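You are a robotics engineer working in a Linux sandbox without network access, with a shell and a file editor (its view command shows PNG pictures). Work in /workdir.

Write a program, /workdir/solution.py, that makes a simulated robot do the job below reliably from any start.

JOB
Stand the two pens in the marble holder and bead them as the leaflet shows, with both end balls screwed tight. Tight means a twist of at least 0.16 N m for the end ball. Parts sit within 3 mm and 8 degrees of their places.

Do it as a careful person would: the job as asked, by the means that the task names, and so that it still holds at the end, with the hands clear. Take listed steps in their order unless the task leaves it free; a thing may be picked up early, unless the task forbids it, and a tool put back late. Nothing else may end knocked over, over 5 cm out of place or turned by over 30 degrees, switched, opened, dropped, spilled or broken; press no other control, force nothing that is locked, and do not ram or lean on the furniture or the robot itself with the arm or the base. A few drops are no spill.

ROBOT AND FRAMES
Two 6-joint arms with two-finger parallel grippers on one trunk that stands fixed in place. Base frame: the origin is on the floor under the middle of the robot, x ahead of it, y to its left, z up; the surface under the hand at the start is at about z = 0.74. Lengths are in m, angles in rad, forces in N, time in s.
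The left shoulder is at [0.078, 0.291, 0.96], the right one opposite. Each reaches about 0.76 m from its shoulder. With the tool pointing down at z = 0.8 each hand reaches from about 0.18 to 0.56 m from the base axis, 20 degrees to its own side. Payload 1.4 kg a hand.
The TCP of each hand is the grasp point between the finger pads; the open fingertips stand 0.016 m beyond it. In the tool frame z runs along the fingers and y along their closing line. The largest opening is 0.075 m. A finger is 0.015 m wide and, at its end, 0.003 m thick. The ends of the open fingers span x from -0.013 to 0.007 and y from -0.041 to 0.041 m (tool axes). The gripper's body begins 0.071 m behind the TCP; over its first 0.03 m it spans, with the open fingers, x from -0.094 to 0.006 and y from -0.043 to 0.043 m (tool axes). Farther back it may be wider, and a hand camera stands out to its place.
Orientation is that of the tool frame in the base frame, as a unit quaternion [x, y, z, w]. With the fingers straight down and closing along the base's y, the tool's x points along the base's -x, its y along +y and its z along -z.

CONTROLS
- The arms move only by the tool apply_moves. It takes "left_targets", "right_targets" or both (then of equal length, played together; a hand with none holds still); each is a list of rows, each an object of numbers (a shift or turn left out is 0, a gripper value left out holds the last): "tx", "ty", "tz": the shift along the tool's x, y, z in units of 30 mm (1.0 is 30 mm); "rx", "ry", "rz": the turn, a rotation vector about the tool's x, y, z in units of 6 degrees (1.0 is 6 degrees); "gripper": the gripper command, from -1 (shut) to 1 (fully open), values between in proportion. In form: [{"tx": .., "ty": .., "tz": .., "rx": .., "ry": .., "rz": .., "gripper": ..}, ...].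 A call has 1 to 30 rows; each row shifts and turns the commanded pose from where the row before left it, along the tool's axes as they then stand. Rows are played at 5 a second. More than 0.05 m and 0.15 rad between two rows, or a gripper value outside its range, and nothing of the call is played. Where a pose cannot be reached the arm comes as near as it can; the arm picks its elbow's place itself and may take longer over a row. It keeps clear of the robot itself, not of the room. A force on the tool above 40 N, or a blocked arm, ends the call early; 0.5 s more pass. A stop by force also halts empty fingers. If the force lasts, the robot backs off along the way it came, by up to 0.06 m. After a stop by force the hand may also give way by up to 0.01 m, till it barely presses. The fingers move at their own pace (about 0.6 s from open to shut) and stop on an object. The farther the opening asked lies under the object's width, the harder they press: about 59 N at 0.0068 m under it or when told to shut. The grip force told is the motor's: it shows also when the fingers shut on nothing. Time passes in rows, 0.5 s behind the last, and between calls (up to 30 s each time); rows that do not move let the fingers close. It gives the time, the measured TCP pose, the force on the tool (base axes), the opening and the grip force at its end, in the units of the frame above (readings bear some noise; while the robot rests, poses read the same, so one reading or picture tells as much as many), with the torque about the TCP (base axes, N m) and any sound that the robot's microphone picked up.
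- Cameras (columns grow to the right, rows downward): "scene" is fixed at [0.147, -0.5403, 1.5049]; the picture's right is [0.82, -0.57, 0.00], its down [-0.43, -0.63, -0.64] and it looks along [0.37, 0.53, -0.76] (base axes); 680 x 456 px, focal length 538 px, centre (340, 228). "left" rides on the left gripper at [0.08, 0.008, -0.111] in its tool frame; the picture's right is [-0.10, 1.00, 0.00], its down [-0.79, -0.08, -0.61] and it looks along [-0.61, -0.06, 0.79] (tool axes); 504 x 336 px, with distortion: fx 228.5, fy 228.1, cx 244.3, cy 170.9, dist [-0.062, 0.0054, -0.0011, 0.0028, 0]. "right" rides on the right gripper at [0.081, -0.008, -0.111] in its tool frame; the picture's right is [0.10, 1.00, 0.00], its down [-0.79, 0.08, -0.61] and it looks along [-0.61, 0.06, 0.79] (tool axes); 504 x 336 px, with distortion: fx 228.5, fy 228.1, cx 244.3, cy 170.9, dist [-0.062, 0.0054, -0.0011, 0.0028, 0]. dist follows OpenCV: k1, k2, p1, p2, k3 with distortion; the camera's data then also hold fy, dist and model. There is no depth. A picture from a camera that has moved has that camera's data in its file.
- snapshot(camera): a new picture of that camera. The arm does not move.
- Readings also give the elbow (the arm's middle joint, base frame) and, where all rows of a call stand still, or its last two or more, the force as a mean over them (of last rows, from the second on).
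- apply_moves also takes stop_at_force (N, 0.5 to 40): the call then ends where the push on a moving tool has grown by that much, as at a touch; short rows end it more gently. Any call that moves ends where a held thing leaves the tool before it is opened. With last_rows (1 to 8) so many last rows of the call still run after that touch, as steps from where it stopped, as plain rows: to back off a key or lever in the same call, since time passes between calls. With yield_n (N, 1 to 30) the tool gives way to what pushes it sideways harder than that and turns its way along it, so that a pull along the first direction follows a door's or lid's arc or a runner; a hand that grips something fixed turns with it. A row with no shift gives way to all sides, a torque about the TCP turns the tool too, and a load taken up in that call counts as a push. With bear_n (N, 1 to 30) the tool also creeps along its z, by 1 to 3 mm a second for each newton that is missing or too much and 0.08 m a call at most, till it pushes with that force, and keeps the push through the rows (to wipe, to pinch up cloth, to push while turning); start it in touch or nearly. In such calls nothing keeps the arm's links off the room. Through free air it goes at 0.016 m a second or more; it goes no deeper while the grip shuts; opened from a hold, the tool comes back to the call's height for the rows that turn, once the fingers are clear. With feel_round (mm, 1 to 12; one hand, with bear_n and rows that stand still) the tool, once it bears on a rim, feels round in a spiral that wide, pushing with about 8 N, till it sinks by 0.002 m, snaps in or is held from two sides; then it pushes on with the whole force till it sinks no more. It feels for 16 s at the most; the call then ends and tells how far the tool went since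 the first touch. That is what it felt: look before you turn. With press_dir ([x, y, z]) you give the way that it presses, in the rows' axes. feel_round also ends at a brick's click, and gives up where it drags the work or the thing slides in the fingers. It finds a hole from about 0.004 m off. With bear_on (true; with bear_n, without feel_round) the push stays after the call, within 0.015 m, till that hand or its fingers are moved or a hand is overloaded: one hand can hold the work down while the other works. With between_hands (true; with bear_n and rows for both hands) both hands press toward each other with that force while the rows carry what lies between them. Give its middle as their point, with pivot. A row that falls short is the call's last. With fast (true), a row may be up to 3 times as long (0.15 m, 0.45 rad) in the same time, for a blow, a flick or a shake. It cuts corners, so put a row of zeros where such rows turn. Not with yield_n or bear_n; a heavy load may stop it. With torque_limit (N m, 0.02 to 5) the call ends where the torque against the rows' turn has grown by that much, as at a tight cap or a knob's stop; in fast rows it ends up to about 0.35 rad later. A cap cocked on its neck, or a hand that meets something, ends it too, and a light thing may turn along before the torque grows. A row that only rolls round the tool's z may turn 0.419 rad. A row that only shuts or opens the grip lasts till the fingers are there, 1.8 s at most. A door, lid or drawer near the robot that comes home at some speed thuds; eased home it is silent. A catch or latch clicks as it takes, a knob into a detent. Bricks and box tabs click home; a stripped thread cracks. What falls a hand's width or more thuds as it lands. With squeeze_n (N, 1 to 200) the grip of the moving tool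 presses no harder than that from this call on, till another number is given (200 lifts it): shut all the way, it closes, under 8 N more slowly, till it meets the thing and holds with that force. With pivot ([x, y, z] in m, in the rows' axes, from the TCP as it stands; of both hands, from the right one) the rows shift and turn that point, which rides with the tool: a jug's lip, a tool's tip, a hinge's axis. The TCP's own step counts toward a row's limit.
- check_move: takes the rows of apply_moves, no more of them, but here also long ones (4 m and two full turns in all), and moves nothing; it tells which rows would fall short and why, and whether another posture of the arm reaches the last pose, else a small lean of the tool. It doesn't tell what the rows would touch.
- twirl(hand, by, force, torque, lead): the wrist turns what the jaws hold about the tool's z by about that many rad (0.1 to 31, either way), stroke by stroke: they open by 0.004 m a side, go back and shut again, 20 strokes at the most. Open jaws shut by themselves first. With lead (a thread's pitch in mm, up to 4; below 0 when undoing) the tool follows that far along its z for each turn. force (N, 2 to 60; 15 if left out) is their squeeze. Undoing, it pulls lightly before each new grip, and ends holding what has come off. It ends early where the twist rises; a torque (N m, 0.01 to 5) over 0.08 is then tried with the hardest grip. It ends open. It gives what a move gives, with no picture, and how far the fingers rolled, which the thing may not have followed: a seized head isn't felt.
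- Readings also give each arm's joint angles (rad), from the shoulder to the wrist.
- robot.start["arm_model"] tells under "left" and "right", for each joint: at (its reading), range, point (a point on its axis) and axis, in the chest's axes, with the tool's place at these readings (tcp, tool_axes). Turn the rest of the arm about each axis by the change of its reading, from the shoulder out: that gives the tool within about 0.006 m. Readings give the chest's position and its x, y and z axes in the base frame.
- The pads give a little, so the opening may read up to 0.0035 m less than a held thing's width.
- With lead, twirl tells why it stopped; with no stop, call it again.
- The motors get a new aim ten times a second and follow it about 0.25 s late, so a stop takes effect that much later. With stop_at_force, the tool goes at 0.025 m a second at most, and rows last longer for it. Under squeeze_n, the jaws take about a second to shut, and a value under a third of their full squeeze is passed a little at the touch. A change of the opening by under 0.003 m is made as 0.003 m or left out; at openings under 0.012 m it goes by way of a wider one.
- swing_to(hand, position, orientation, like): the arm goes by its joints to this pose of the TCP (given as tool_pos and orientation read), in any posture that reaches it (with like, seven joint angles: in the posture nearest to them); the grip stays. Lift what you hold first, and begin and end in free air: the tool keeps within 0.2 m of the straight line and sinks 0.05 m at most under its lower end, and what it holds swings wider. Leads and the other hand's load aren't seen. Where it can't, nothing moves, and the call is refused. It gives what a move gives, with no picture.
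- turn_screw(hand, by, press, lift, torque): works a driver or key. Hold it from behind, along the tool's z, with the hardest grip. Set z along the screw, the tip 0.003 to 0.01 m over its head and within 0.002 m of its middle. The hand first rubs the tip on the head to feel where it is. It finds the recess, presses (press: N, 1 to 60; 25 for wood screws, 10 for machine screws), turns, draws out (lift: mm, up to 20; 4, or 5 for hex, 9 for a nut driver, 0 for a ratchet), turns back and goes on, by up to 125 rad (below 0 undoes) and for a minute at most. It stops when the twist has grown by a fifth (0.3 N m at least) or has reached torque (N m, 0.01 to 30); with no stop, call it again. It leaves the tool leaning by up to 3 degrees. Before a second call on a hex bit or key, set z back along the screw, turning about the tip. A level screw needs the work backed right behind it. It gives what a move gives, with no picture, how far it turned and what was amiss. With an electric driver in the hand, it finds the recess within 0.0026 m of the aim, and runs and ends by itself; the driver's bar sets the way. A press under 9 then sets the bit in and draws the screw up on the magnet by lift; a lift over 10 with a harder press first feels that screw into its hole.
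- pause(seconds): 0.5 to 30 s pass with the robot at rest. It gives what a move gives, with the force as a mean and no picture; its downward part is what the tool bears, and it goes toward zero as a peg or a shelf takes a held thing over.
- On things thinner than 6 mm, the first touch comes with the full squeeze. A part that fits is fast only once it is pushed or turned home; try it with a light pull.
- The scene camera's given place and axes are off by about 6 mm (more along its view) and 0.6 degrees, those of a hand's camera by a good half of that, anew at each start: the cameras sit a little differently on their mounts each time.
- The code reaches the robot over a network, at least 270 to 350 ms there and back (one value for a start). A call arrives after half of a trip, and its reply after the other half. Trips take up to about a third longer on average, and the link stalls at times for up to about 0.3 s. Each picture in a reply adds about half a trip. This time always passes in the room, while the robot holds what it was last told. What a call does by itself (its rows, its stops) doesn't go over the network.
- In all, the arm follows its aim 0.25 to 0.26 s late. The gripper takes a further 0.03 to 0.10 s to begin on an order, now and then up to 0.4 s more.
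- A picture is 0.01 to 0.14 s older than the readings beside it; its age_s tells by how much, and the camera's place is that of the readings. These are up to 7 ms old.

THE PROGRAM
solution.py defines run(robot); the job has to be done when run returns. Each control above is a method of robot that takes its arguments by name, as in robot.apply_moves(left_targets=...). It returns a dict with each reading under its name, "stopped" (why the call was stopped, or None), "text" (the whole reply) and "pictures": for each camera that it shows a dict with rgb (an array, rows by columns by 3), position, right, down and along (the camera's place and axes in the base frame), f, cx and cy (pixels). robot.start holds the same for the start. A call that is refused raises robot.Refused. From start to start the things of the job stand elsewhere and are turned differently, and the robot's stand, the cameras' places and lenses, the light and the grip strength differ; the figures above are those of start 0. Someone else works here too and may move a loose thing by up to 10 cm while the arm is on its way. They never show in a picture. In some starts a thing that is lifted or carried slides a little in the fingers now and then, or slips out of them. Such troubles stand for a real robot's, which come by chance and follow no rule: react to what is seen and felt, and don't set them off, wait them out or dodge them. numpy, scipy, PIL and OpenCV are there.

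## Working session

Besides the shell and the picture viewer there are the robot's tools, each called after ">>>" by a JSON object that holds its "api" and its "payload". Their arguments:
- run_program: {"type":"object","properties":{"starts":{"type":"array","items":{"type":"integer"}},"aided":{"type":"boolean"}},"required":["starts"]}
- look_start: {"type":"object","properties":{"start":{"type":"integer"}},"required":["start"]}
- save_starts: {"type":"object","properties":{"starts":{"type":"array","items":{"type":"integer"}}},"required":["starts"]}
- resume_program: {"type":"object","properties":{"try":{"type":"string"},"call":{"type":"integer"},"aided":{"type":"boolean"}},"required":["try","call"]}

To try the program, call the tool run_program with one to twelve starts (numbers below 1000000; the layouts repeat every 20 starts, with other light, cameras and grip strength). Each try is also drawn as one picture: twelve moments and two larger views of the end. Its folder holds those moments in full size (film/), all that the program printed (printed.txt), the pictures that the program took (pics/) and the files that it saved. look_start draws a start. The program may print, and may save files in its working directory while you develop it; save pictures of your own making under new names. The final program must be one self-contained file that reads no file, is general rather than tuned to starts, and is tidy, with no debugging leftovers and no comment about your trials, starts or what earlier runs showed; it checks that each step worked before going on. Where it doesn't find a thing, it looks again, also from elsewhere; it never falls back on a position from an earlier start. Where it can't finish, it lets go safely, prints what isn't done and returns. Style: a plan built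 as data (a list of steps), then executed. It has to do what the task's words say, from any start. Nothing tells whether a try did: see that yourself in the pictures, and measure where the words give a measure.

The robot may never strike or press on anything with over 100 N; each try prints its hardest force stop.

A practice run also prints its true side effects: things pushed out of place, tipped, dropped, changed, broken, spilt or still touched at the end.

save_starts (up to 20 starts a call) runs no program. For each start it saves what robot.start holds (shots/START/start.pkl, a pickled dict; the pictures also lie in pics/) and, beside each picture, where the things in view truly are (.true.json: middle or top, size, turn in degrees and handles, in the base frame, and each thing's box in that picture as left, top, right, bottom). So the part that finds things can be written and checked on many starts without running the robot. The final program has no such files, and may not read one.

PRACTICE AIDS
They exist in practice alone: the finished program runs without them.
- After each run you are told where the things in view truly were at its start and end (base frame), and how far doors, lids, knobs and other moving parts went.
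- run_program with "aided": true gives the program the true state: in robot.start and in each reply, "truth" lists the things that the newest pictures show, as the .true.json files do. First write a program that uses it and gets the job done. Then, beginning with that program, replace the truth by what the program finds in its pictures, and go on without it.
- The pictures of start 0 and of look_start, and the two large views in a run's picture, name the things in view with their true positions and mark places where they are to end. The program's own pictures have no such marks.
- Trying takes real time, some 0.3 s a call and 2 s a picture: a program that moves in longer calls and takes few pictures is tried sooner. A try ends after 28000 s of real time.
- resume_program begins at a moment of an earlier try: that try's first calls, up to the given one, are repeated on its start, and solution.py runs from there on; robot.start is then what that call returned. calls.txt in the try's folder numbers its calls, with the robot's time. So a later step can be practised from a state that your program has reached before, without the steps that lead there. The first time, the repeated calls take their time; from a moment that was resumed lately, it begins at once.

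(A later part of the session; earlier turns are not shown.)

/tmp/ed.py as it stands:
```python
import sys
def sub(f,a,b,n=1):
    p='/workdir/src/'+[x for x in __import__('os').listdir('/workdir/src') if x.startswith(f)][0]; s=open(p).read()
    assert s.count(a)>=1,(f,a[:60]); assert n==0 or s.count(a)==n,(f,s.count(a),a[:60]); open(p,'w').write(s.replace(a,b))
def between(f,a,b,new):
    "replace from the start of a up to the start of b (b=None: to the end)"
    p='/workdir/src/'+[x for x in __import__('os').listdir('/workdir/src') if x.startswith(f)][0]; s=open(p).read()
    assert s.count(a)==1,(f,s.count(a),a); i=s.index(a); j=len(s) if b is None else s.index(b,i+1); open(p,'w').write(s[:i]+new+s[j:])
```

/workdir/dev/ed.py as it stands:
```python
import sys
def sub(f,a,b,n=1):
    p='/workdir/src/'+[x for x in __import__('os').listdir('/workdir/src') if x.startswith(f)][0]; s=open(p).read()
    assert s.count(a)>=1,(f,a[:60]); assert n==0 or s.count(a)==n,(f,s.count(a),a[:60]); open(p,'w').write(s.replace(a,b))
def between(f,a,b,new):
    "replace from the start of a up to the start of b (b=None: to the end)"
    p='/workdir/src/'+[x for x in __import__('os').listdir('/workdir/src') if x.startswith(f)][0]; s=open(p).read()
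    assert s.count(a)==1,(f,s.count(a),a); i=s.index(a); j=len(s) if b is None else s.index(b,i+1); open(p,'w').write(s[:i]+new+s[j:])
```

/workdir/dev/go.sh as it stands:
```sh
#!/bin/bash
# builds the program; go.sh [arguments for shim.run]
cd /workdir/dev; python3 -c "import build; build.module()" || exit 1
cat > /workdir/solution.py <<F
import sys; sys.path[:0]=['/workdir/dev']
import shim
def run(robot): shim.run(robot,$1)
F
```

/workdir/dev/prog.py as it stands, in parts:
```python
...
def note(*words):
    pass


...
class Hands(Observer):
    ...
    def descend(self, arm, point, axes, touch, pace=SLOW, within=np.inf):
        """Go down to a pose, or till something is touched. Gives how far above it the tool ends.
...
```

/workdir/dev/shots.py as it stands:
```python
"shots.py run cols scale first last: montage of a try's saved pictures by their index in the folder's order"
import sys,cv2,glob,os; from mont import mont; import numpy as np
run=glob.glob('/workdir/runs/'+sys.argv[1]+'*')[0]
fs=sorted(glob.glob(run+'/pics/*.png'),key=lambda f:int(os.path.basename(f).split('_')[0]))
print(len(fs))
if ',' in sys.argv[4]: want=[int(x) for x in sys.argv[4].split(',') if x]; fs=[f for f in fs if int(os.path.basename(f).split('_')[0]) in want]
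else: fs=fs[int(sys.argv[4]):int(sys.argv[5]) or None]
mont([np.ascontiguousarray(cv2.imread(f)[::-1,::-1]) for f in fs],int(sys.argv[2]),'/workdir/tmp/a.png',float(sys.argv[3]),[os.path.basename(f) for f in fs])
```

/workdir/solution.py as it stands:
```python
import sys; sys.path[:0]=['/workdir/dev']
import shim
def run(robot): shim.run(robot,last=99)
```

>>> {"api": "run_program", "payload": {"starts": [505,605,616,630], "aided": true}}

```text
start 505: the program ran to its end; ended at 2733 s after 1435 calls; force stops 0; side effects: none; picture: runs/065_start505/film.png
truly, at the start (base frame, m): marble pen holder middle [0.501, -0.267, 0.768], turned -37.0 degrees; beadable pen middle [0.375, 0.088, 0.758], turned 180.0 degrees; round bead middle [0.616, -0.143, 0.748], turned 125.0 degrees; disc bead middle [0.51, 0.271, 0.759], turned -85.0 degrees; melon bead middle [0.284, -0.12, 0.748], turned 59.0 degrees; disc bead middle [0.367, -0.092, 0.759], turned -91.0 degrees; round bead middle [0.47, 0.251, 0.758], turned 41.0 degrees; beadable pen middle [0.429, 0.088, 0.758], turned 0.0 degrees; round bead middle [0.596, 0.155, 0.748], turned 102.0 degrees; hexagon bead middle [0.444, -0.038, 0.748], turned -112.0 degrees; barrel bead middle [0.564, 0.298, 0.758], turned -65.0 degrees; hexagon bead middle [0.272, -0.137, 0.749], turned 69.0 degrees; end ball middle [0.669, 0.263, 0.749], turned -33.0 degrees; end ball middle [0.298, -0.077, 0.749], turned 105.0 degrees; bead board middle [0.457, -0.121, 0.751], turned -91.0 degrees; spare bead middle [0.547, -0.094, 0.763], turned -91.0 degrees
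truly, at the end (base frame, m): marble pen holder middle [0.477, -0.261, 0.768], turned -26.0 degrees; beadable pen middle [0.445, -0.246, 0.827], turned -33.0 degrees; round bead middle [0.446, -0.246, 0.844], turned -145.0 degrees; disc bead middle [0.446, -0.246, 0.88], turned -59.0 degrees; melon bead middle [0.446, -0.246, 0.868], turned 29.0 degrees; disc bead middle [0.446, -0.246, 0.856], turned -14.0 degrees; round bead middle [0.446, -0.247, 0.892], turned 90.0 degrees; beadable pen middle [0.51, -0.277, 0.827], turned -89.0 degrees; round bead middle [0.51, -0.276, 0.844], turned 104.0 degrees; hexagon bead middle [0.51, -0.276, 0.86], turned -14.0 degrees; barrel bead middle [0.51, -0.277, 0.876], turned -38.0 degrees; hexagon bead middle [0.51, -0.276, 0.892], turned -102.0 degrees; end ball middle [0.51, -0.277, 0.909], turned -103.0 degrees; end ball middle [0.446, -0.247, 0.909], turned 165.0 degrees; letter tile middle [0.332, -0.44, 0.769], turned -90.0 degrees; letter tile middle [0.378, -0.44, 0.769], turned -90.0 degrees
Trouble: the target is not where it was.
Trouble: the purple pen does not go into its hole.
Trouble: the right hand does not hold the pink round.
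Trouble: the right arm falls short.
Both pens stand beaded in the holder, with their end balls tight.

start 605: the program ran to its end; ended at 2483 s after 1274 calls; force stops 0; side effects: none; picture: runs/065_start605/film.png
truly, at the start (base frame, m): marble pen holder middle [0.501, -0.267, 0.768], turned -37.0 degrees; beadable pen middle [0.375, 0.088, 0.758], turned 180.0 degrees; round bead middle [0.616, -0.143, 0.748], turned 125.0 degrees; disc bead middle [0.51, 0.271, 0.759], turned -85.0 degrees; melon bead middle [0.284, -0.12, 0.748], turned 59.0 degrees; disc bead middle [0.367, -0.092, 0.759], turned -91.0 degrees; round bead middle [0.47, 0.251, 0.758], turned 41.0 degrees; beadable pen middle [0.429, 0.088, 0.758], turned 0.0 degrees; round bead middle [0.596, 0.155, 0.748], turned 102.0 degrees; hexagon bead middle [0.444, -0.038, 0.748], turned -112.0 degrees; barrel bead middle [0.564, 0.298, 0.758], turned -65.0 degrees; hexagon bead middle [0.272, -0.137, 0.749], turned 69.0 degrees; end ball middle [0.669, 0.263, 0.749], turned -33.0 degrees; end ball middle [0.298, -0.077, 0.749], turned 105.0 degrees; bead board middle [0.457, -0.121, 0.751], turned -91.0 degrees; spare bead middle [0.547, -0.094, 0.763], turned -91.0 degrees
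truly, at the end (base frame, m): marble pen holder middle [0.47, -0.267, 0.768], turned -25.0 degrees; beadable pen middle [0.438, -0.251, 0.827], turned -80.0 degrees; round bead middle [0.438, -0.251, 0.844], turned 25.0 degrees; disc bead middle [0.438, -0.251, 0.88], turned -37.0 degrees; melon bead middle [0.438, -0.251, 0.868], turned 79.0 degrees; disc bead middle [0.438, -0.251, 0.856], turned 8.0 degrees; round bead middle [0.438, -0.251, 0.892], turned 67.0 degrees; beadable pen middle [0.502, -0.282, 0.827], turned -70.0 degrees; round bead middle [0.502, -0.281, 0.844], turned 97.0 degrees; hexagon bead middle [0.502, -0.282, 0.86], turned -8.0 degrees; barrel bead middle [0.502, -0.282, 0.876], turned -36.0 degrees; hexagon bead middle [0.502, -0.281, 0.892], turned -101.0 degrees; end ball middle [0.501, -0.281, 0.909], turned -94.0 degrees; end ball middle [0.438, -0.251, 0.909], turned 142.0 degrees; letter tile middle [0.332, -0.44, 0.769], turned -90.0 degrees; letter tile middle [0.378, -0.44, 0.769], turned -90.0 degrees
Trouble: the purple pen does not go into its hole.
Both pens stand beaded in the holder, with their end balls tight.

start 616: the program ran to its end; ended at 2271 s after 1203 calls; force stops 0; side effects: none; picture: runs/065_start616/film.png
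truly, at the start (base frame, m): marble pen holder middle [0.572, 0.026, 0.768], turned -92.0 degrees; beadable pen middle [0.393, 0.059, 0.758], turned -179.0 degrees; round bead middle [0.346, -0.01, 0.748], turned -81.0 degrees; disc bead middle [0.489, 0.273, 0.759], turned -91.0 degrees; melon bead middle [0.624, 0.127, 0.748], turned -147.0 degrees; disc bead middle [0.445, -0.091, 0.759], turned -94.0 degrees; round bead middle [0.527, 0.282, 0.758], turned 160.0 degrees; beadable pen middle [0.447, 0.059, 0.758], turned 1.0 degrees; round bead middle [0.332, 0.18, 0.748], turned -27.0 degrees; hexagon bead middle [0.378, -0.052, 0.748], turned -80.0 degrees; barrel bead middle [0.478, 0.159, 0.748], turned 45.0 degrees; hexagon bead middle [0.445, -0.233, 0.748], turned -169.0 degrees; end ball middle [0.436, 0.329, 0.749], turned 74.0 degrees; end ball middle [0.636, 0.032, 0.749], turned -165.0 degrees; letter tile middle [0.382, -0.44, 0.769], turned -90.0 degrees; spare bead middle [0.428, 0.218, 0.763], turned -91.0 degrees
truly, at the end (base frame, m): marble pen holder middle [0.549, 0.026, 0.768], turned -78.0 degrees; beadable pen middle [0.541, 0.061, 0.827], turned -64.0 degrees; round bead middle [0.542, 0.061, 0.844], turned 0.0 degrees; disc bead middle [0.542, 0.06, 0.88], turned -48.0 degrees; melon bead middle [0.542, 0.06, 0.868], turned -129.0 degrees; disc bead middle [0.542, 0.061, 0.856], turned -40.0 degrees; round bead middle [0.541, 0.06, 0.892], turned 172.0 degrees; beadable pen middle [0.558, -0.01, 0.827], turned -24.0 degrees; round bead middle [0.558, -0.011, 0.844], turned 17.0 degrees; hexagon bead middle [0.558, -0.011, 0.86], turned 26.0 degrees; barrel bead middle [0.558, -0.011, 0.876], turned 106.0 degrees; hexagon bead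 middle [0.558, -0.012, 0.892], turned -33.0 degrees; end ball middle [0.559, -0.012, 0.909], turned 73.0 degrees; end ball middle [0.541, 0.06, 0.909], turned 169.0 degrees; letter tile middle [0.382, -0.44, 0.769], turned -90.0 degrees; letter tile middle [0.428, -0.44, 0.769], turned -90.0 degrees
Both pens stand beaded in the holder, with their end balls tight.

start 630: the program ran to its end; ended at 2274 s after 1118 calls; force stops 0; side effects: none; picture: runs/065_start630/film.png
truly, at the start (base frame, m): marble pen holder middle [0.432, -0.02, 0.768], turned 4.0 degrees; beadable pen middle [0.204, -0.029, 0.758], turned 178.0 degrees; round bead middle [0.422, -0.303, 0.748], turned 30.0 degrees; disc bead middle [0.325, 0.168, 0.759], turned -90.0 degrees; melon bead middle [0.226, -0.216, 0.748], turned -161.0 degrees; disc bead middle [0.265, -0.192, 0.759], turned -90.0 degrees; round bead middle [0.176, 0.082, 0.748], turned -117.0 degrees; beadable pen middle [0.258, -0.032, 0.758], turned -2.0 degrees; round bead middle [0.433, 0.235, 0.748], turned 136.0 degrees; hexagon bead middle [0.214, -0.153, 0.748], turned -88.0 degrees; barrel bead middle [0.463, 0.071, 0.748], turned -39.0 degrees; hexagon bead middle [0.406, -0.255, 0.758], turned 53.0 degrees; end ball middle [0.306, 0.201, 0.749], turned 134.0 degrees; end ball middle [0.389, -0.145, 0.749], turned -56.0 degrees; bead board middle [0.355, 0.14, 0.751], turned -90.0 degrees; spare bead middle [0.265, 0.112, 0.763], turned -90.0 degrees
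truly, at the end (base frame, m): marble pen holder middle [0.432, -0.02, 0.768], turned 4.0 degrees; beadable pen middle [0.469, -0.019, 0.827], turned 22.0 degrees; round bead middle [0.469, -0.021, 0.892], turned 144.0 degrees; disc bead middle [0.469, -0.02, 0.856], turned -28.0 degrees; melon bead middle [0.469, -0.02, 0.868], turned 176.0 degrees; disc bead middle [0.469, -0.021, 0.88], turned 0.0 degrees; round bead middle [0.469, -0.02, 0.844], turned -33.0 degrees; beadable pen middle [0.396, -0.024, 0.827], turned -71.0 degrees; end ball middle [0.469, -0.021, 0.909], turned -83.0 degrees; letter tile middle [0.324, -0.54, 0.769], turned -90.0 degrees; letter tile middle [0.37, -0.54, 0.769], turned -90.0 degrees; tile holder middle [0.325, -0.54, 0.751], turned -90.0 degrees; letter tile middle [0.416, -0.54, 0.769], turned -90.0 degrees; bead board middle [0.354, -0.22, 0.751], turned -90.0 degrees; spare bead middle [0.444, -0.192, 0.763], turned -90.0 degrees; spare bead middle [0.266, 0.111, 0.763], turned -90.0 degrees
Both pens stand beaded in the holder, with their end balls tight.
```

```bash
cd /workdir/runs; for d in 065_start505 065_start605; do echo == $d; awk '/STEP stand purple/{f=1} /STEP thread gold pink round 0/{f=0} f' $d/notes.txt | cut -c1-150; done; awk '/STEP find_hidden/{f=1} /STEP bring/{f=0} f' 065_start505/notes.txt | cut -c1-120; grep -B12 "PRINT Trouble: the right" 065_start505/notes.txt | cut -c1-140; cd ../dev; python3 shots.py 065_start630 2 1.3 -2 0
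```

```text
== 065_start505
154 348 STEP stand purple -1
160 362 purple 0.758 0.343 [0.447 0.584] [0.458 0.8] 0.927 [0.422 0.089 0.758]
160 362 purple 0.745 0.46 [0.408 0.447] [0.411 0.684] 0.488 [0.43 0.091 0.745]
160 362 fetch 0.174 None
164 368 pen fit 0.505
166 371 pen fit 0.509
173 380 picked purple left [-1 -0 4.3] 2.1
173 380 watched 0.705 0.162 -72.4 4
176 390 held pen [-0.003 0.005 1] 0.512
176 390 watched 0.944 0 -72.4 1
178 395 track [-3.2 3.3 2.5] 0.382
178 395 pen right 1.2 0.524
179 400 across (array([-0.99, -0.16,  0.  ]), np.float64(1.3)) [-0.389 0.921 0]
181 401 track [1.3 4.6 -8.8] 0.299
181 401 pen right -0.768 0.533
181 401 line up [-2.1 4.6 -0.5]
184 404 track [2.1 5.2 10.6] 0.299
184 404 pen right -0.797 0.559
184 404 line up [-0.5 0.7 -2]
186 409 stopped stopped in row 6 (left hand): the force on the tool changed by as much as was asked; the commanded pose now lies on the row's line, as
187 410 stopped stopped in row 3 (left hand): the force on the tool changed by as much as was asked; the commanded pose now lies on the row's line, as
188 412 stopped stopped in row 2 (left hand): the force on the tool changed by as much as was asked; the commanded pose now lies on the row's line, as
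189 413 stopped stopped in row 2 (left hand): the force on the tool changed by as much as was asked; the commanded pose now lies on the row's line, as
190 415 stopped stopped in row 2 (left hand): the force on the tool changed by as much as was asked; the commanded pose now lies on the row's line, as
190 415 inserted 17.2 [-0.4 -0.6 -3.2]
192 418 watched 0.785 0.235 -73.3 4
196 425 held pen [0.002 0.001 1] 0.496
196 425 watched 0.943 0 -73.3 1
198 429 track [-3.5 4 6.5] 0.383
198 429 pen right 2.33 0.49
199 434 across (array([-0.99, -0.14,  0.  ]), np.float64(0.4)) [-0.388 0.921 0]
202 437 track [4.5 3.1 8.4] 0.295
202 437 pen right -0.696 0.532
202 437 line up [-0.6 1.6 -1.5]
205 441 stopped stopped in row 1 (left hand): the force on the tool changed by as much as was asked; the commanded pose now lies on the row's line, as
205 441 inserted 55.3 [0 0.3 -0.5]
207 444 watched 0.761 0.211 -73.2 4
211 450 held pen [-0.004 0.009 1] 0.476
211 450 watched 0.942 0 -73.2 1
213 455 track [-3.2 3 1.2] 0.398
213 455 pen right 2.73 0.506
214 460 across (array([-0.99, -0.14,  0.  ]), np.float64(0.0)) [-0.388 0.922 0]
216 461 track [1.3 5 1.7] 0.308
216 461 pen right -0.331 0.536
216 461 line up [-0 3.1 -0.1]
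219 464 track [3.5 3.9 -5] 0.296
219 464 pen right -0.36 0.565
219 464 line up [0.3 -2.3 -0.9]
222 469 stopped stopped in row 2 (left hand): the force on the tool changed by as much as was asked; the commanded pose now lies on the row's line, as
222 469 inserted 46.6 [5.9 -6.5 -1.5]
224 472 watched 0.771 0.22 -73.3 4
228 478 held pen [-0 -0.002 1] 0.502
228 478 watched 0.934 0 -73.3 1
230 483 track [-3 3.2 9.3] 0.397
230 483 pen right 1.9 0.511
231 488 across (array([-0.99, -0.14,  0.  ]), np.float64(0.6)) [-0.385 0.923 0]
233 489 track [1.2 4.9 8.5] 0.303
233 489 pen right 0 0.554
233 489 line up [-1.3 3.7 -1.6]
236 492 track [1.2 4.8 6.7] 0.314
236 492 pen right -0.533 0.575
236 492 line up [-0.424 -0.153 -0.433]
238 495 stopped stopped in row 2 (left hand): the force on the tool changed by as much as was asked; the commanded pose now lies on the row's line, as
238 495 inserted 55.7 [-2.4 1.6 -1.4]
240 498 PRINT Trouble: the purple pen does not go into its hole.
240 498 STEP stand purple -1
245 511 track [0.8 -0.4 -4.2] 0.424
249 524 stopped stopped in row 4 (left hand): the force on the tool changed by as much as was asked; the commanded pose now lies on the row's line, as
250 525 stopped stopped in row 2 (left hand): the force on the tool changed by as much as was asked; the commanded pose now lies on the row's line, as
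253 530 hardship 2.13
258 537 purple 0.758 0.437 [0.519 0.508] [0.534 0.637] 0.902 [0.422 0.09 0.758]
258 537 purple 0.745 0.194 [0.266 0.26] [0.266 0.328] 0.537 [0.425 0.124 0.745]
258 537 fetch 0.213 None
262 544 pen fit 0.503
264 547 pen fit 0.522
269 554 picked purple left [-0.9 -0 4.4] 2.1
269 554 watched 0.816 0.081 -72.6 4
272 564 held pen [-0.004 -0.002 1] 0.441
272 564 watched 1.82 0 -72.6 1
274 568 track [-3.4 1.3 8.7] 0.381
274 568 pen right 1.8 0.525
275 572 across (array([-0.99, -0.12,  0.  ]), np.float64(1.3)) [-0.61 0.793 0]
278 575 track [-1.3 2.8 8.6] 0.406
278 575 pen right -0.629 0.559
278 575 line up [-1 2.9 -0.9]
281 578 track [-1.3 2.7 3.2] 0.395
281 578 pen right -0.132 0.593
281 578 line up [0.6 -0.6 -1.6]
284 582 stopped stopped in row 3 (left hand): the force on the tool changed by as much as was asked; the commanded pose now lies on the row's line, as
284 582 inserted 47.6 [2.9 -3.2 -1.8]
286 584 watched 0.803 0.0694 -72.6 4
290 591 held pen [-0.003 0.008 1] 0.392
290 591 watched 1.79 0 -72.6 2
292 595 track [-4 3.3 28.4] 0.378
292 595 pen right 2.54 0.51
293 599 across (array([-0.99, -0.13,  0.  ]), np.float64(0.4)) [-0.604 0.797 0]
295 600 track [-1.1 3.2 15] 0.4
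295 600 pen right 0.125 0.565
295 600 line up [-1.1 2.2 0.5]
298 605 stopped stopped in row 2 (left hand): the force on the tool changed by as much as was asked; the commanded pose now lies on the row's line, as
298 605 inserted 50.3 [0.4 0 -0.9]
300 607 watched 0.816 0.0743 -72.8 4
304 614 held pen [-0.006 0.005 1] 0.388
304 614 watched 1.81 0 -72.8 2
306 618 track [-3.8 3.3 16.2] 0.387
306 618 pen right 2.3 0.507
307 622 across (array([-0.99, -0.13,  0.  ]), np.float64(0.7)) [-0.607 0.795 0]
309 623 track [-1.4 3.2 11.5] 0.405
309 623 pen right 0.701 0.592
309 623 line up [-0.9 1.1 -0.5]
312 628 stopped stopped in row 3 (left hand): the force on the tool changed by as much as was asked; the commanded pose now lies on the row's line, as
313 630 stopped stopped in row 5 (left hand): the force on the tool changed by as much as was asked; the commanded pose now lies on the row's line, as
314 631 stopped stopped in row 2 (left hand): the force on the tool changed by as much as was asked; the commanded pose now lies on the row's line, as
315 633 stopped stopped in row 2 (left hand): the force on the tool changed by as much as was asked; the commanded pose now lies on the row's line, as
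316 634 stopped stopped in row 1 (left hand): the force on the tool changed by as much as was asked; the commanded pose now lies on the row's line, as
317 635 stopped stopped in row 1 (left hand): the force on the tool changed by as much as was asked; the commanded pose now lies on the row's line, as
317 635 inserted 0.349 [4.5 -4.7 -2.4]
320 639 confirm right [1] False
320 639 CHECKPOINT 7 cpu 64
== 065_start605
102 237 STEP stand purple -1
108 250 purple 0.758 0.443 [0.47 0.482] [0.47 0.805] 0.951 [0.422 0.088 0.758]
108 250 purple 0.745 0.213 [0.395 0.389] [0.395 0.545] 0.488 [0.428 0.083 0.745]
108 250 fetch 0.174 None
112 256 pen fit 0.472
114 260 pen fit 0.481
121 270 picked purple left [-0.8 -0 5.4] 2.2
121 270 watched 0.615 0.0884 -70 4
124 280 held pen [0.007 -0.016 1] 0.551
124 280 watched 0.663 0 -70 2
126 284 track [-1 -1.7 -7.3] 0.58
126 284 pen right 3.6 0.591
127 289 across (array([-0.99, -0.15,  0.  ]), np.float64(-2.2)) [-0.379 0.925 0]
129 291 track [-3.2 -1.3 6.4] 0.463
129 291 pen right 2.3 0.618
129 291 line up [3.1 -0.8 0.9]
131 293 track [-3.2 -1.4 0.8] 0.464
131 293 pen right 1.17 0.642
131 293 line up [-0.3 2.2 -2]
134 297 stopped stopped in row 1 (left hand): the force on the tool changed by as much as was asked; the commanded pose now lies on the row's line, as
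134 297 inserted 55.1 [3.9 -4.4 1.3]
136 300 watched 0.56 0.0348 -69.8 4
140 306 held pen [0.004 -0.003 1] 0.558
140 306 watched 0.661 0 -69.8 2
142 311 track [-0.5 -0.7 -7.7] 0.566
142 311 pen right 3.23 0.62
143 316 across (array([-0.99, -0.17,  0.  ]), np.float64(-2.6)) [-0.379 0.926 0]
146 319 track [-3.9 -1.5 3.6] 0.448
146 319 pen right 2.13 0.637
146 319 line up [2.6 -0.3 -1.2]
149 323 stopped stopped in row 1 (left hand): the force on the tool changed by as much as was asked; the commanded pose now lies on the row's line, as
149 323 inserted 54.3 [3.5 -2.9 -1.2]
151 326 watched 0.548 0.0224 -69.9 4
155 333 held pen [0.002 -0.002 1] 0.556
155 333 watched 0.647 0 -69.9 2
157 338 track [-0.4 -1.4 -9.1] 0.571
157 338 pen right 3.9 0.633
158 342 across (array([-0.99, -0.17,  0.  ]), np.float64(-3.2)) [-0.373 0.928 0]
160 344 track [-3.5 -1.7 -2.2] 0.444
160 344 pen right 1.15 0.623
160 344 line up [3.4 0.1 -0.3]
163 347 track [-3.4 -1.8 -2.5] 0.457
163 347 pen right 1.56 0.648
163 347 line up [-0.227 -0.076 0.316]
165 351 stopped stopped in row 3 (left hand): the force on the tool changed by as much as was asked; the commanded pose now lies on the row's line, as
166 352 stopped stopped in row 2 (left hand): the force on the tool changed by as much as was asked; the commanded pose now lies on the row's line, as
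167 353 stopped stopped in row 2 (left hand): the force on the tool changed by as much as was asked; the commanded pose now lies on the row's line, as
167 353 inserted 32 [6.3 -6.8 -0.8]
169 356 watched 0.55 0.0244 -69.9 4
173 364 held pen [0.002 -0.005 1] 0.569
173 364 watched 0.66 0 -69.9 2
175 368 track [-0.2 -1.1 -1.7] 0.566
175 368 pen right 3.14 0.618
176 373 across (array([-0.99, -0.17,  0.  ]), np.float64(-2.7)) [-0.378 0.926 0]
180 377 track [-3.9 -1.4 -1.3] 0.455
180 377 pen right 2.8 0.622
180 377 line up [2.7 0.2 -0.3]
183 381 stopped stopped in row 2 (left hand): the force on the tool changed by as much as was asked; the commanded pose now lies on the row's line, as
183 381 inserted 50.4 [4.2 -4.3 -1.2]
185 384 PRINT Trouble: the purple pen does not go into its hole.
185 384 STEP stand purple -1
190 397 track [0.3 -0.2 -2.8] 0.493
194 410 stopped stopped in row 3 (left hand): the force on the tool changed by as much as was asked; the commanded pose now lies on the row's line, as
195 411 stopped stopped in row 3 (left hand): the force on the tool changed by as much as was asked; the commanded pose now lies on the row's line, as
196 412 stopped stopped in row 3 (left hand): the force on the tool changed by as much as was asked; the commanded pose now lies on the row's line, as
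197 414 stopped stopped in row 4 (left hand): the force on the tool changed by as much as was asked; the commanded pose now lies on the row's line, as
198 416 stopped stopped in row 3 (left hand): the force on the tool changed by as much as was asked; the commanded pose now lies on the row's line, as
201 420 hardship 2.14
206 429 purple 0.758 0.536 [0.471 0.488] [0.471 0.595] 0.927 [0.42 0.088 0.758]
206 429 purple 0.745 0.16 [0.083 0.112] [0.083 0.112] 0.0976 [0.43 0.154 0.745]
206 429 fetch 0.224 None
210 435 pen fit 0.462
212 438 pen fit 0.476
218 447 picked purple left [-0.6 -0 4.4] 1.6
218 447 watched 0.735 0.0671 -70 4
221 457 held pen [0.007 -0.003 1] 0.643
221 457 watched 1.48 0 -70 1
223 460 track [-1.3 -0.5 1] 0.558
223 460 pen right 1.18 0.65
224 464 across (array([-0.99, -0.17,  0.  ]), np.float64(0.3)) [-0.597 0.802 0]
226 466 track [-1.1 -1.9 1.4] 0.535
226 466 pen right -1.84 0.661
226 466 line up [-0.823 -0.015 0.578]
227 469 stopped stopped in row 3 (left hand): the force on the tool changed by as much as was asked; the commanded pose now lies on the row's line, as
228 470 stopped stopped in row 2 (left hand): the force on the tool changed by as much as was asked; the commanded pose now lies on the row's line, as
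229 472 stopped stopped in row 4 (left hand): the force on the tool changed by as much as was asked; the commanded pose now lies on the row's line, as
230 474 stopped stopped in row 2 (left hand): the force on the tool changed by as much as was asked; the commanded pose now lies on the row's line, as
231 475 stopped stopped in row 2 (left hand): the force on the tool changed by as much as was asked; the commanded pose now lies on the row's line, as
232 476 stopped stopped in row 2 (left hand): the force on the tool changed by as much as was asked; the commanded pose now lies on the row's line, as
233 478 stopped stopped in row 2 (left hand): the force on the tool changed by as much as was asked; the commanded pose now lies on the row's line, as
234 479 stopped stopped in row 1 (left hand): the force on the tool changed by as much as was asked; the commanded pose now lies on the row's line, as
235 480 stopped stopped in row 1 (left hand): the force on the tool changed by as much as was asked; the commanded pose now lies on the row's line, as
236 482 stopped stopped in row 1 (left hand): the force on the tool changed by as much as was asked; the commanded pose now lies on the row's line, as
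237 483 stopped stopped in row 1 (left hand): the force on the tool changed by as much as was asked; the commanded pose now lies on the row's line, as
237 483 inserted 2.19 [0.1 -0.8 -1.1]
240 487 confirm right [1] False
240 487 CHECKPOINT 7 cpu 58
47 109 STEP find_hidden
52 123 examined end ball [0.66 0.266 0.751] [0 0 1] 0.0679 2
52 123 CHECKPOINT 3 cpu 33
557 1026 hand [2 0.1 -2] 1.1 [-0.007 -0.004 -0.546]
557 1026 rod left -2.4 0.512 [1 1 1 1]
557 1026 through left -1.36
560 1029 bead white disc right 1 0.395 1 [-1.7 -0.7 -1.7]
560 1029 rod right -2.94 0.442 [1 1 1 1]
560 1029 through right 0.221
567 1037 confirm left [1 1 1 1 1] False
567 1037 CHECKPOINT 11 cpu 82
567 1037 STEP thread gold pink round 4
572 1048 examined pink round [0.46 0.254 0.757] [0 0 1] 0.151 2
572 1048 fetch 0.795 None
593 1084 width 0
594 1086 PRINT Trouble: the right hand does not hold the pink round.
594 1086 STEP thread gold pink round 4
597 1096 stopped None
597 1096 PRINT Trouble: the right arm falls short.
250
```

```bash
cd /workdir; sed -n 250,515p src/p7_hands.py
```

```text
        raise Trouble(f"the {self.held.name} pen keeps turning in the fingers")

    def hole_offset(self, view, side):
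        """How far across a view a hole lies from the held pen's tip, or None."""
        spot, axis = self.held_pose()
        shift, fit = fit_lean(view, Pen(self.held.name, spot - PEN_GRIP * axis, axis), PEN_TIP, [], 0.014, 0.09)
        pose = self.scene.track_holder(view)
        note("pen", view.arm.name, shift * 1e3, fit)
        if pose is None or fit < 0.2:
            return None
        hole = np.r_[pose[:2], 0] + side * HOLE_OFFSET * level(pose[2])
        return dot(hole - spot + PEN_HANG * axis, sideways(view, spot)) - shift

    def aim_pen(self, side):
        """The tool's pose that has the pen's tip just over a hole, as the other hand sees it from two sides."""
        axes, other = self.bring_pen_over(side), self.motion.other(self.grasp.arm)
        hole, offset, first = self.scene.hole(side), partial(self.hole_offset, side=side), other.q
        posts = self.watch_pen(side, axes[None], [0], partial(crossing_rating, other.camera(first)[0] - hole))[1]
        across = self.bearings([other], offset) if self.post(other, posts) else []
        self.post(other, [first])
        guess = hole + GAP * UP + PEN_HANG * self.held.axis - axes @ self.grasp.spot
        note("across", *[(s.round(2), round(1e3 * (r - dot(s, guess)), 1)) for s, r in across], unit(np.cross(UP, hole - other.camera(first)[0])))
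        return self.line_up(axes, guess, [other], offset, 0.003, across), axes

    def insert_pen(self, side):
        """Stand the held pen in a hole. Gives an arm whose camera has it in sight."""
        scene, arm = self.scene, self.grasp.arm
        for nudge in PEN_NUDGES:
            point, axes = self.aim_pen(side)
            point, pen = point + nudge * axes[:, 1], self.held
            self.motion.settle(arm, point, 0.001)
            short = self.descend(arm, point - (GAP + HOLE_DEPTH) * pen.axis, axes, 10, within=HOLE_DEPTH - 0.004)
            note("inserted", short * 1e3, arm.force)
            if short < 0.015 or not self.still_held():
                break
            self.lift(arm, point[2] + 0.02 - arm.pose()[0][2])
        else:
            raise Trouble(f"the {pen.name} pen does not go into its hole")
        self.release()
        scene.pens[pen.name] = Pen(pen.name, pen.middle, pen.axis, side)
        scene.set_holder(scene.holder_pose())
        self.motion.slide(arm, arm.pose()[0] - 0.035 * axes[:, 2])
        return self.motion.other(arm)

    def rod_lean(self, view, pen, along=ROD_END):
        """How far across a view a point of a pen's rod lies from where it should, and the fit."""
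        screens = self.scene.screens(pen) + [Box(self.held_pose()[0], (0, 0, 0), radius=0.8 * self.held.kind.foot)]
        shift, fit = fit_lean(view, pen, along, screens, 0.009)
        note("rod", view.arm.name, shift * 1e3, fit, pen_tints(view, pen, screens))
        return shift, 0 if (pen_tints(view, pen, screens) < 0.4).all() else fit

    def centred_bead(self, view):
        """Where the holding hand's own camera has the bead. The fingers centre it, so all looks so far count."""
        arm, (spot, axis) = view.arm, self.held_pose()
        side = sideways(view, spot) * np.sign(dot(sideways(view, spot), arm.pose()[1][:, 1]))
        found = fit_bead(view, self.held.name, spot, axis, 0.004)
        if found is not None:
            arm.off_centre.append(dot(found - spot, side))
        return spot + np.median(arm.off_centre) * side

    def rod_offset(self, view, pen, along=ROD_END):
        """How far across a view a point of a pen's rod lies from the held bead, or None."""
        arm, pose = self.grasp.arm, self.held_pose()
        if view.arm is arm:
            middle = self.centred_bead(view)
        else:
            shift, fit = fit_hand(view, arm, self.held.kind, *pose)
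            view.eye = view.eye - shift
            middle = fit_gripped_bead(view, arm, self.held.kind, *pose) if fit > 0.3 else None
            note("hand", shift * 1e3, fit, None if middle is None else (middle - pose[0]) * 1e3)
        shift, fit = self.rod_lean(view, pen, along)
        if middle is None or fit < 0.2:
            return None
        return dot(pen.at(along) - middle, sideways(view, middle)) + shift

    def bring_bead_over(self, pen):
        """Hold the bead over a pen's rod. If that is not plainly where it was, look for the holder first."""
        grasp, name = self.grasp, self.held.name
        attitudes = upright_attitudes(grasp.axes, self.held.axis)
        for looked in (False, True):
            costs = self.planner.threading_costs(grasp.arm, pen, name, attitudes, grasp.spot)
            above = pen.at(ROD_END) + (KINDS[name].foot + GAP) * UP
            axes, posts = self.planner.watched(grasp, attitudes, costs, above, above - 0.025 * UP, bead_rating)
            watch = self.take_positions(above + 0.02 * UP, axes, posts)
            leans = (self.rod_lean(self.snap(camera), pen) for camera in watch)
            if looked or all(abs(shift) < 0.0055 and fit > 0.3 for shift, fit in leans):
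                return axes, above, watch
            note("DOUBT")
            self.check_holder()

    def slip_on(self, pen):
        """Lower the held bead or end ball onto a pen's rod. Gives an arm whose camera has it in sight."""
        name, grasp, arm = self.held.name, self.grasp, self.grasp.arm
        axes, above, watch = self.bring_bead_over(pen)
        has_caught = self.ball_has_caught if name == "end ball" else self.bead_has_caught
        point, ways = above - axes @ grasp.spot, np.array([np.cross(axes[:, 1], UP), axes[:, 1] * [1, 1, 0]])
        for number, nudge in enumerate(BEAD_NUDGES):
            point = self.line_up(axes, point, watch, partial(self.rod_offset, pen=pen), 0.0015)
            aim, touch = point + nudge @ ways, 7 + 0.4 * number
            self.motion.settle(arm, aim - 0.005 * UP)
            note("before", (arm.pose()[0] - point) * 1e3, np.cross(axes[:, 1], UP))
            depth = pen.lowering(name) + 0.003 * (name == "end ball")
            for push in (touch, touch + 5):
                short = self.descend(arm, aim - (GAP + depth) * UP, axes, push, within=depth - 0.004)
                note("lowered" if push == touch else "again", short * 1e3, arm.force, (arm.pose()[0] - point) * 1e3)
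                if short < depth - 0.004:
                    break
            if not self.still_held() or has_caught(pen, watch):
                break
        else:
            raise Trouble(f"the {name} does not go onto the rod")
        self.release()
        pen.beads.append(name)
        self.lift(arm, max(above[2] + 0.02 - arm.pose()[0][2], 0.03))
        return watch[-1]

    def bead_has_caught(self, pen, cameras):
        """Whether the rod runs through the lowered bead, and leans along when that is moved a little aside."""
        arm, spot = self.grasp.arm, self.held_pose()[0]
        tcp, axes = arm.pose()
        along = spot[2] - STANDING
        if along - self.held.kind.foot > ROD_END - 0.007:
            return False

        def misses(camera, limit):
            offset = self.rod_offset(self.snap(camera), pen, along)
            note("through", camera.name, np.float64(offset) * 1e3)
            return [] if offset is None else [abs(offset) > limit]

        verdicts = [miss for camera, limit in zip(cameras, (0.003, 0.005)) for miss in misses(camera, limit)]
        if not any(verdicts):
            aside = np.copysign(TEST_SHIFT, dot(pen.middle - spot, axes[:, 1])) * axes[:, 1]
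            self.motion.settle(arm, tcp + aside, 0.001)
            verdicts += misses(arm, 0.002)
            self.motion.settle(arm, tcp, 0.001)
        return bool(verdicts) and not any(verdicts)

    def ball_has_caught(self, pen, cameras):
        """Pull lightly at the held end ball. If it has caught on the thread, the pen comes up with it."""
        arm = self.grasp.arm
        low, axes = arm.pose()
        self.motion.slide(arm, low + TEST_PULL * UP)
        raised = replace(pen, middle=pen.middle + (arm.pose()[0] - low)[2] * UP)
        screens = self.scene.screens(pen) + [Box(self.held_pose()[0], (0, 0, 0), radius=0.008)]
        lead = 0
        for view in map(self.snap, cameras):
            lead += np.nansum(pen_tints(view, raised, screens) - pen_tints(view, pen, screens))
            note("pull", view.arm.name, pen_tints(view, raised, screens), pen_tints(view, pen, screens))
        if lead > 0:
            self.descend(arm, low, axes, 7)
        return lead > 0

    def sight_ball(self, ball, arm):
        """Tie the calibration to an end ball on its pen, as this arm's camera sees it now."""
        view = self.snap(arm)
        found = fit_bead(view, ball.name, ball.middle, UP, 0.006)
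        if found is not None:
            ball.mark.sightings.append((view, view.ray_to(found), 0.2))
            self.calibration.adjust()
        return found is not None

    def hover(self, plan, middle, heading):
        axes = attitude(heading, plan.pitch)
        with suppress(FallsShort):
            self.go(plan.turner, plan.turner.joints_for(middle - axes @ BALL_SPOT + OVER_BALL * UP, axes)[0])

    def survey_ball(self, pen, plan, place):
        """Look at a pen's end ball from along the stroke, ending above the stroke's beginning."""
        ball, seen = Bead("end ball", self.scene.new_mark(place)), 0
        for heading in plan.headings[[-1, len(plan.headings) // 2, 0]]:
            self.hover(plan, ball.middle, heading)
            seen += self.sight_ball(ball, plan.turner)
        if seen < 2:
            raise Trouble(f"the {pen.name} pen's end ball is not where it was")
        note("ball at", ball.middle * 1e3, (ball.middle - place) * 1e3)
        return ball

    def hold_barrel(self, pen, plan, ball):
        grasp, arm, motion = plan.hold, plan.hold.arm, self.motion
        along = barrel_grip(np.arccos(-grasp.axes[2, 2]))
        leaning = replace(pen, axis=unit(ball.middle - self.scene.hole(pen.hole)))
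        leaning.middle = ball.middle - pen.seats()[-1] * leaning.axis
        point = grasp.tool_at(leaning.at(along))
        motion.grip(arm, grasp.opening)
        self.go(arm, arm.joints_for(point - 0.045 * grasp.axes[:, 2], grasp.axes)[0])
        motion.slide(arm, point - 0.02 * grasp.axes[:, 2], grasp.axes)
        view = self.snap(arm)
        shift, fit = fit_lean(view, leaning, along, [self.scene.holder], 0.006)
        note("barrel", shift * 1e3, fit)
        if fit < 0.2:
            raise Trouble(f"the {pen.name} pen is not where it was")
        point = point + shift * sideways(view, pen.middle)
        motion.slide(arm, point, grasp.axes, touch=12)
        motion.settle(arm, point)
        motion.grip(arm, 0, FULL)
        note("holding", arm.width * 1e3, arm.force)
        if abs(arm.width - 2 * BARREL_RADIUS) > 0.0025:
            raise Trouble(f"the {arm.name} hand missed the {pen.name} pen's barrel")

    @staticmethod
    def arc(plan, middle, heading):
        """Joints, and their slack, that swing the turning hand round the ball's axis to a heading."""
        arm, centre = plan.turner, plan.headings.mean()
        now = centre + heading_of(arm.pose()[1][:, 1] @ turn((centre + np.pi / 2) * UP))
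        axes = attitude(np.linspace(now, heading, int(abs(heading - now) / 0.08) + 2), plan.pitch)
        return arm.joints_for(middle - axes @ BALL_SPOT, axes)

    def stroke(self, plan, middle, end, pace, twist=None):
        """Swing the turning hand to one end of the stroke. Tells if a twist stopped it."""
        path = self.arc(plan, middle, plan.headings[end])[0]
        return self.motion.follow(plan.turner, path[1:], pace, start=path[0], torque_limit=twist)

    def trim_stroke(self, plan, middle):
        """Shorten the stroke till the arm can make it beside the other one, with a little to spare."""
        arm, axes = plan.turner, attitude(plan.headings, plan.pitch)
        room = arm.self_clearance(arm.joints_for(middle - axes @ BALL_SPOT, axes)[0], BALL_OPENING, plan.hold.arm)
        while np.ptp(plan.headings) > SHORTEST_STROKE + 0.1 and min(room[0], room[-1]) < 0.004:
            end = 0 if room[0] < room[-1] else -1
            plan.headings, room = np.delete(plan.headings, end), np.delete(room, end)
        note("room", room * 1e3)
        self.hover(plan, middle, plan.headings.mean())
        for end, spare in ((0, 0.06), (-1, -0.06)):
            while not all(slack.min() > 0.01 and self.motion.can_follow(arm, path) for path, slack in (
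                    self.arc(plan, middle + rise * UP, plan.headings[end] + spare) for rise in (-0.004, OVER_BALL))):
                plan.headings = np.delete(plan.headings, end)
                note("trimmed", end, len(plan.headings))
                if len(plan.headings) < 5:
                    raise Trouble(f"the {arm.name} hand has no room to turn")

    def screw_down(self, pen, plan):
        """Hold a pen's barrel and turn its end ball, stroke by stroke, till it is tight."""
        arm, motion = plan.turner, self.motion
        self.park(plan.hold.arm)
        ball = self.survey_ball(pen, plan, pen.at(pen.seats()[-1]))
        self.park(arm)
        self.hold_barrel(pen, plan, ball)
        motion.grip(arm, BALL_OPENING)
        self.trim_stroke(plan, ball.middle)
        top = self.survey_ball(pen, plan, ball.middle).middle
        axes = attitude(plan.headings[0], plan.pitch)
        if self.descend(arm, top - axes @ BALL_SPOT, axes, 12) > 0.005:
            raise Trouble("the fingers met something on the way down")
        stops, seat, enough = 0, pen.seats()[-1], max(pen.turns, THREAD_TURNS) + 2
        while stops < 3:
            middle = top - (seat - pen.seats()[-1]) * UP
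            motion.slide(arm, middle - axes @ BALL_SPOT, axes)
            motion.settle(arm, middle - arm.pose()[1] @ BALL_SPOT, 0.0008)
            motion.grip(arm, 0, FULL)
            if abs(arm.width - KINDS["end ball"].width + 0.001) > 0.003:
                raise Trouble(f"the {arm.name} hand missed the {pen.name} pen's end ball")
            begun = arm.pose()[1]
            stopped = self.stroke(plan, middle, -1, STEADY, TIGHT)
            turned = norm(turn_vector(arm.pose()[1] @ begun.T))
            stops = stops + 1 if stopped and turned < 0.5 else 0
            pen.turns += turned / (2 * np.pi)
            note("stroke", pen.turns, int(stopped), arm.width * 1e3, arm.squeeze, arm.force, arm.torque[2], plan.hold.arm.width * 1e3)
            motion.grip(arm, BALL_OPENING)
            if pen.turns > enough:
                raise Trouble(f"the {pen.name} pen's end ball does not get tight")
            self.stroke(plan, middle, 0, FAST)
        if pen.turns < THREAD_TURNS - 1:
            raise Trouble(f"the {pen.name} pen's end ball sticks before it is home")
        self.lift(arm, 0.03)
        self.withdraw(plan.hold.arm)
        with suppress(Trouble):
            self.park_both()
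```

View /workdir/tmp/a.png

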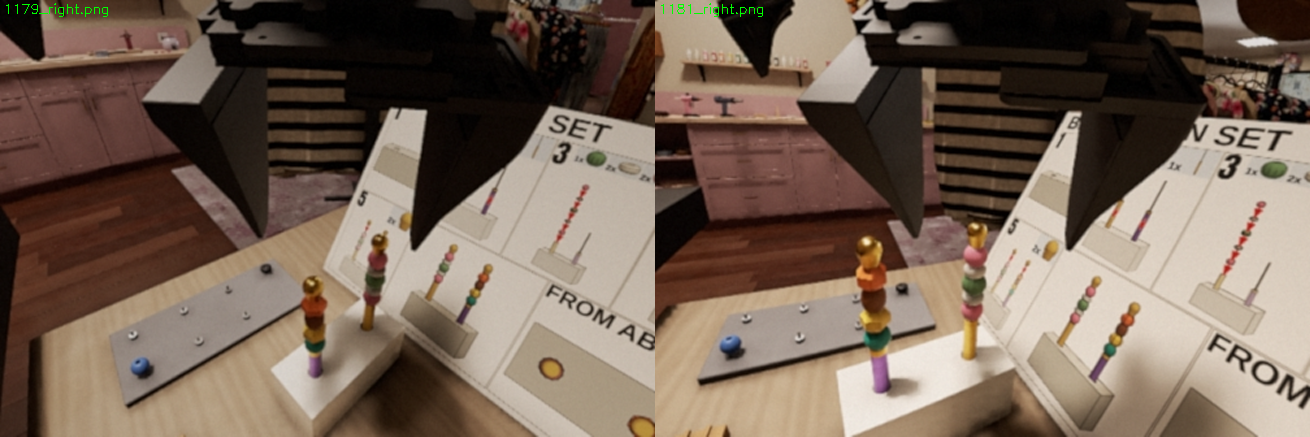

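```bash
cd /workdir/runs; for d in 05[1-9]_* 06[0-9]_*; do [ -f $d/notes.txt ] && awk -v d=$d '/ inserted /{s=s" "$4; if($4>15)b=1} END{if(b) print d,s}' $d/notes.txt; done; echo; cat 05[1-9]_*/notes.txt 06[0-9]_*/notes.txt | grep -c " inserted "; grep -h "CHECKPOINT 6" 065_start505/notes.txt 065_start605/notes.txt; sed -n '/^572 1048 fetch/,/^6[0-9][0-9] .*picked/p' 065_start505/notes.txt | cut -c1-150
```

```text
058_start246  18.7 0.00335 0.985
063_start505  0.789 56.3 15.2 55.4 12.9
063_start576  18.1 6.39 0.954
065_start505  5.24 17.2 55.3 46.6 55.7 47.6 50.3 0.349
065_start605  0.742 55.1 54.3 32 50.4 2.19

101
154 348 CHECKPOINT 6 cpu 55
102 237 CHECKPOINT 6 cpu 51
572 1048 fetch 0.795 None
593 1084 width 0
594 1086 PRINT Trouble: the right hand does not hold the pink round.
594 1086 STEP thread gold pink round 4
597 1096 stopped None
597 1096 PRINT Trouble: the right arm falls short.
597 1096 STEP thread gold pink round 4
602 1103 track [-0.1 1.3 9.5] 0.434
602 1103 hardship 2
609 1118 beads [('pink round', [2.5, 16.2, 22.0])]
613 1126 examined pink round [0.466 0.26 0.758] [0 0 1] 0.147 2
613 1126 fetch None 0.00225
627 1150 picked pink round left [-0.4 -0 10.9] 16
```

```bash
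cd /workdir/dev; cat > e5.py <<'E'
from ed import *
sub('p7','''            short = self.descend(arm, point - (GAP + HOLE_DEPTH) * pen.axis, axes, 10, within=HOLE_DEPTH - 0.004)
            note("inserted", short * 1e3, arm.force)
''','''            home = point - (GAP + HOLE_DEPTH) * pen.axis
            for push in (10, 15):
                short = self.descend(arm, home, axes, push, within=HOLE_DEPTH - 0.004)
                note("inserted", short * 1e3, arm.force)
                if short < 0.015:
                    break
''')
E
python3 e5.py; ./go.sh "resume=('065_start505',6),last=6"
```

```text
(no output)
```

>>> {"api": "resume_program", "payload": {"try": "065_start505", "call": 154, "aided": true}}

```text
start 505: the program ran to its end; ended at 432 s after 46 calls; force stops 0; side effects: none; picture: runs/066_start505/film.png
truly, at the start (base frame, m): marble pen holder middle [0.501, -0.267, 0.768], turned -37.0 degrees; beadable pen middle [0.375, 0.088, 0.758], turned 180.0 degrees; round bead middle [0.616, -0.143, 0.748], turned 125.0 degrees; disc bead middle [0.51, 0.271, 0.759], turned -85.0 degrees; melon bead middle [0.284, -0.12, 0.748], turned 59.0 degrees; disc bead middle [0.367, -0.092, 0.759], turned -91.0 degrees; round bead middle [0.47, 0.251, 0.758], turned 41.0 degrees; beadable pen middle [0.429, 0.088, 0.758], turned 0.0 degrees; round bead middle [0.596, 0.155, 0.748], turned 102.0 degrees; hexagon bead middle [0.444, -0.038, 0.748], turned -112.0 degrees; barrel bead middle [0.564, 0.298, 0.758], turned -65.0 degrees; hexagon bead middle [0.272, -0.137, 0.749], turned 69.0 degrees; end ball middle [0.669, 0.263, 0.749], turned -33.0 degrees; end ball middle [0.298, -0.077, 0.749], turned 105.0 degrees;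 bead board middle [0.457, -0.121, 0.751], turned -91.0 degrees; spare bead middle [0.547, -0.094, 0.763], turned -91.0 degrees
truly, at the end (base frame, m): marble pen holder middle [0.477, -0.261, 0.768], turned -26.0 degrees; beadable pen middle [0.444, -0.245, 0.827], turned -20.0 degrees; round bead middle [0.616, -0.143, 0.748], turned 125.0 degrees; disc bead middle [0.51, 0.271, 0.759], turned -85.0 degrees; melon bead middle [0.284, -0.12, 0.748], turned 59.0 degrees; disc bead middle [0.367, -0.092, 0.759], turned -91.0 degrees; round bead middle [0.47, 0.251, 0.758], turned 41.0 degrees; beadable pen middle [0.51, -0.277, 0.827], turned -73.0 degrees; round bead middle [0.596, 0.155, 0.748], turned 102.0 degrees; hexagon bead middle [0.444, -0.038, 0.748], turned -112.0 degrees; barrel bead middle [0.564, 0.298, 0.758], turned -65.0 degrees; hexagon bead middle [0.272, -0.137, 0.749], turned 69.0 degrees; end ball middle [0.669, 0.263, 0.749], turned -33.0 degrees; end ball middle [0.298, -0.077, 0.749], turned 105.0 degrees; letter tile middle [0.332, -0.44, 0.769], turned -90.0 degrees; letter tile middle [0.378, -0.44, 0.769], turned -90.0 degrees
Both pens stand beaded in the holder, with their end balls tight.
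```

```bash
cd /workdir/dev; ./go.sh "resume=('065_start605',6),last=6"
```

```text
(no output)
```

>>> {"api": "resume_program", "payload": {"try": "065_start605", "call": 102, "aided": true}}

```text
start 605: the program ran to its end; ended at 315 s after 38 calls; force stops 0; side effects: none; picture: runs/067_start605/film.png
truly, at the start (base frame, m): marble pen holder middle [0.501, -0.267, 0.768], turned -37.0 degrees; beadable pen middle [0.375, 0.088, 0.758], turned 180.0 degrees; round bead middle [0.616, -0.143, 0.748], turned 125.0 degrees; disc bead middle [0.51, 0.271, 0.759], turned -85.0 degrees; melon bead middle [0.284, -0.12, 0.748], turned 59.0 degrees; disc bead middle [0.367, -0.092, 0.759], turned -91.0 degrees; round bead middle [0.47, 0.251, 0.758], turned 41.0 degrees; beadable pen middle [0.429, 0.088, 0.758], turned 0.0 degrees; round bead middle [0.596, 0.155, 0.748], turned 102.0 degrees; hexagon bead middle [0.444, -0.038, 0.748], turned -112.0 degrees; barrel bead middle [0.564, 0.298, 0.758], turned -65.0 degrees; hexagon bead middle [0.272, -0.137, 0.749], turned 69.0 degrees; end ball middle [0.669, 0.263, 0.749], turned -33.0 degrees; end ball middle [0.298, -0.077, 0.749], turned 105.0 degrees; bead board middle [0.457, -0.121, 0.751], turned -91.0 degrees; spare bead middle [0.547, -0.094, 0.763], turned -91.0 degrees
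truly, at the end (base frame, m): marble pen holder middle [0.471, -0.267, 0.768], turned -25.0 degrees; beadable pen middle [0.438, -0.252, 0.827], turned -85.0 degrees; round bead middle [0.616, -0.143, 0.748], turned 125.0 degrees; disc bead middle [0.51, 0.271, 0.759], turned -85.0 degrees; melon bead middle [0.284, -0.12, 0.748], turned 59.0 degrees; disc bead middle [0.367, -0.092, 0.759], turned -91.0 degrees; round bead middle [0.47, 0.251, 0.758], turned 41.0 degrees; beadable pen middle [0.503, -0.282, 0.827], turned -75.0 degrees; round bead middle [0.596, 0.155, 0.748], turned 102.0 degrees; hexagon bead middle [0.444, -0.038, 0.748], turned -112.0 degrees; barrel bead middle [0.564, 0.298, 0.758], turned -65.0 degrees; hexagon bead middle [0.272, -0.137, 0.749], turned 69.0 degrees; end ball middle [0.669, 0.263, 0.749], turned -33.0 degrees; end ball middle [0.298, -0.077, 0.749], turned 105.0 degrees; letter tile middle [0.332, -0.44, 0.769], turned -90.0 degrees; letter tile middle [0.378, -0.44, 0.769], turned -90.0 degrees
Both pens stand beaded in the holder, with their end balls tight.
```

```bash
cd /workdir/runs; for d in 066* 067*; do echo == $d; grep "inserted\|PRINT\|line up\|confirm" $d/notes.txt | cut -c1-110; done
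```

```text
== 066_start505
180 400 line up [-1.3 7.2 -1.8]
186 406 line up [-0 -3.2 1.3]
188 408 line up [0.8 0.2 -1.3]
191 413 inserted 40.5 [-3.1 3.1 -1.1]
194 418 inserted 1.94 [4.8 -5.2 -0.2]
197 421 confirm right [1] False
200 432 PRINT Both pens stand beaded in the holder, with their end balls tight.
== 067_start605
127 288 line up [0.728 -0.936 -0.225]
134 300 inserted 1.02 [2.9 -2.5 -0.6]
137 304 confirm right [1] False
140 314 PRINT Both pens stand beaded in the holder, with their end balls tight.
```

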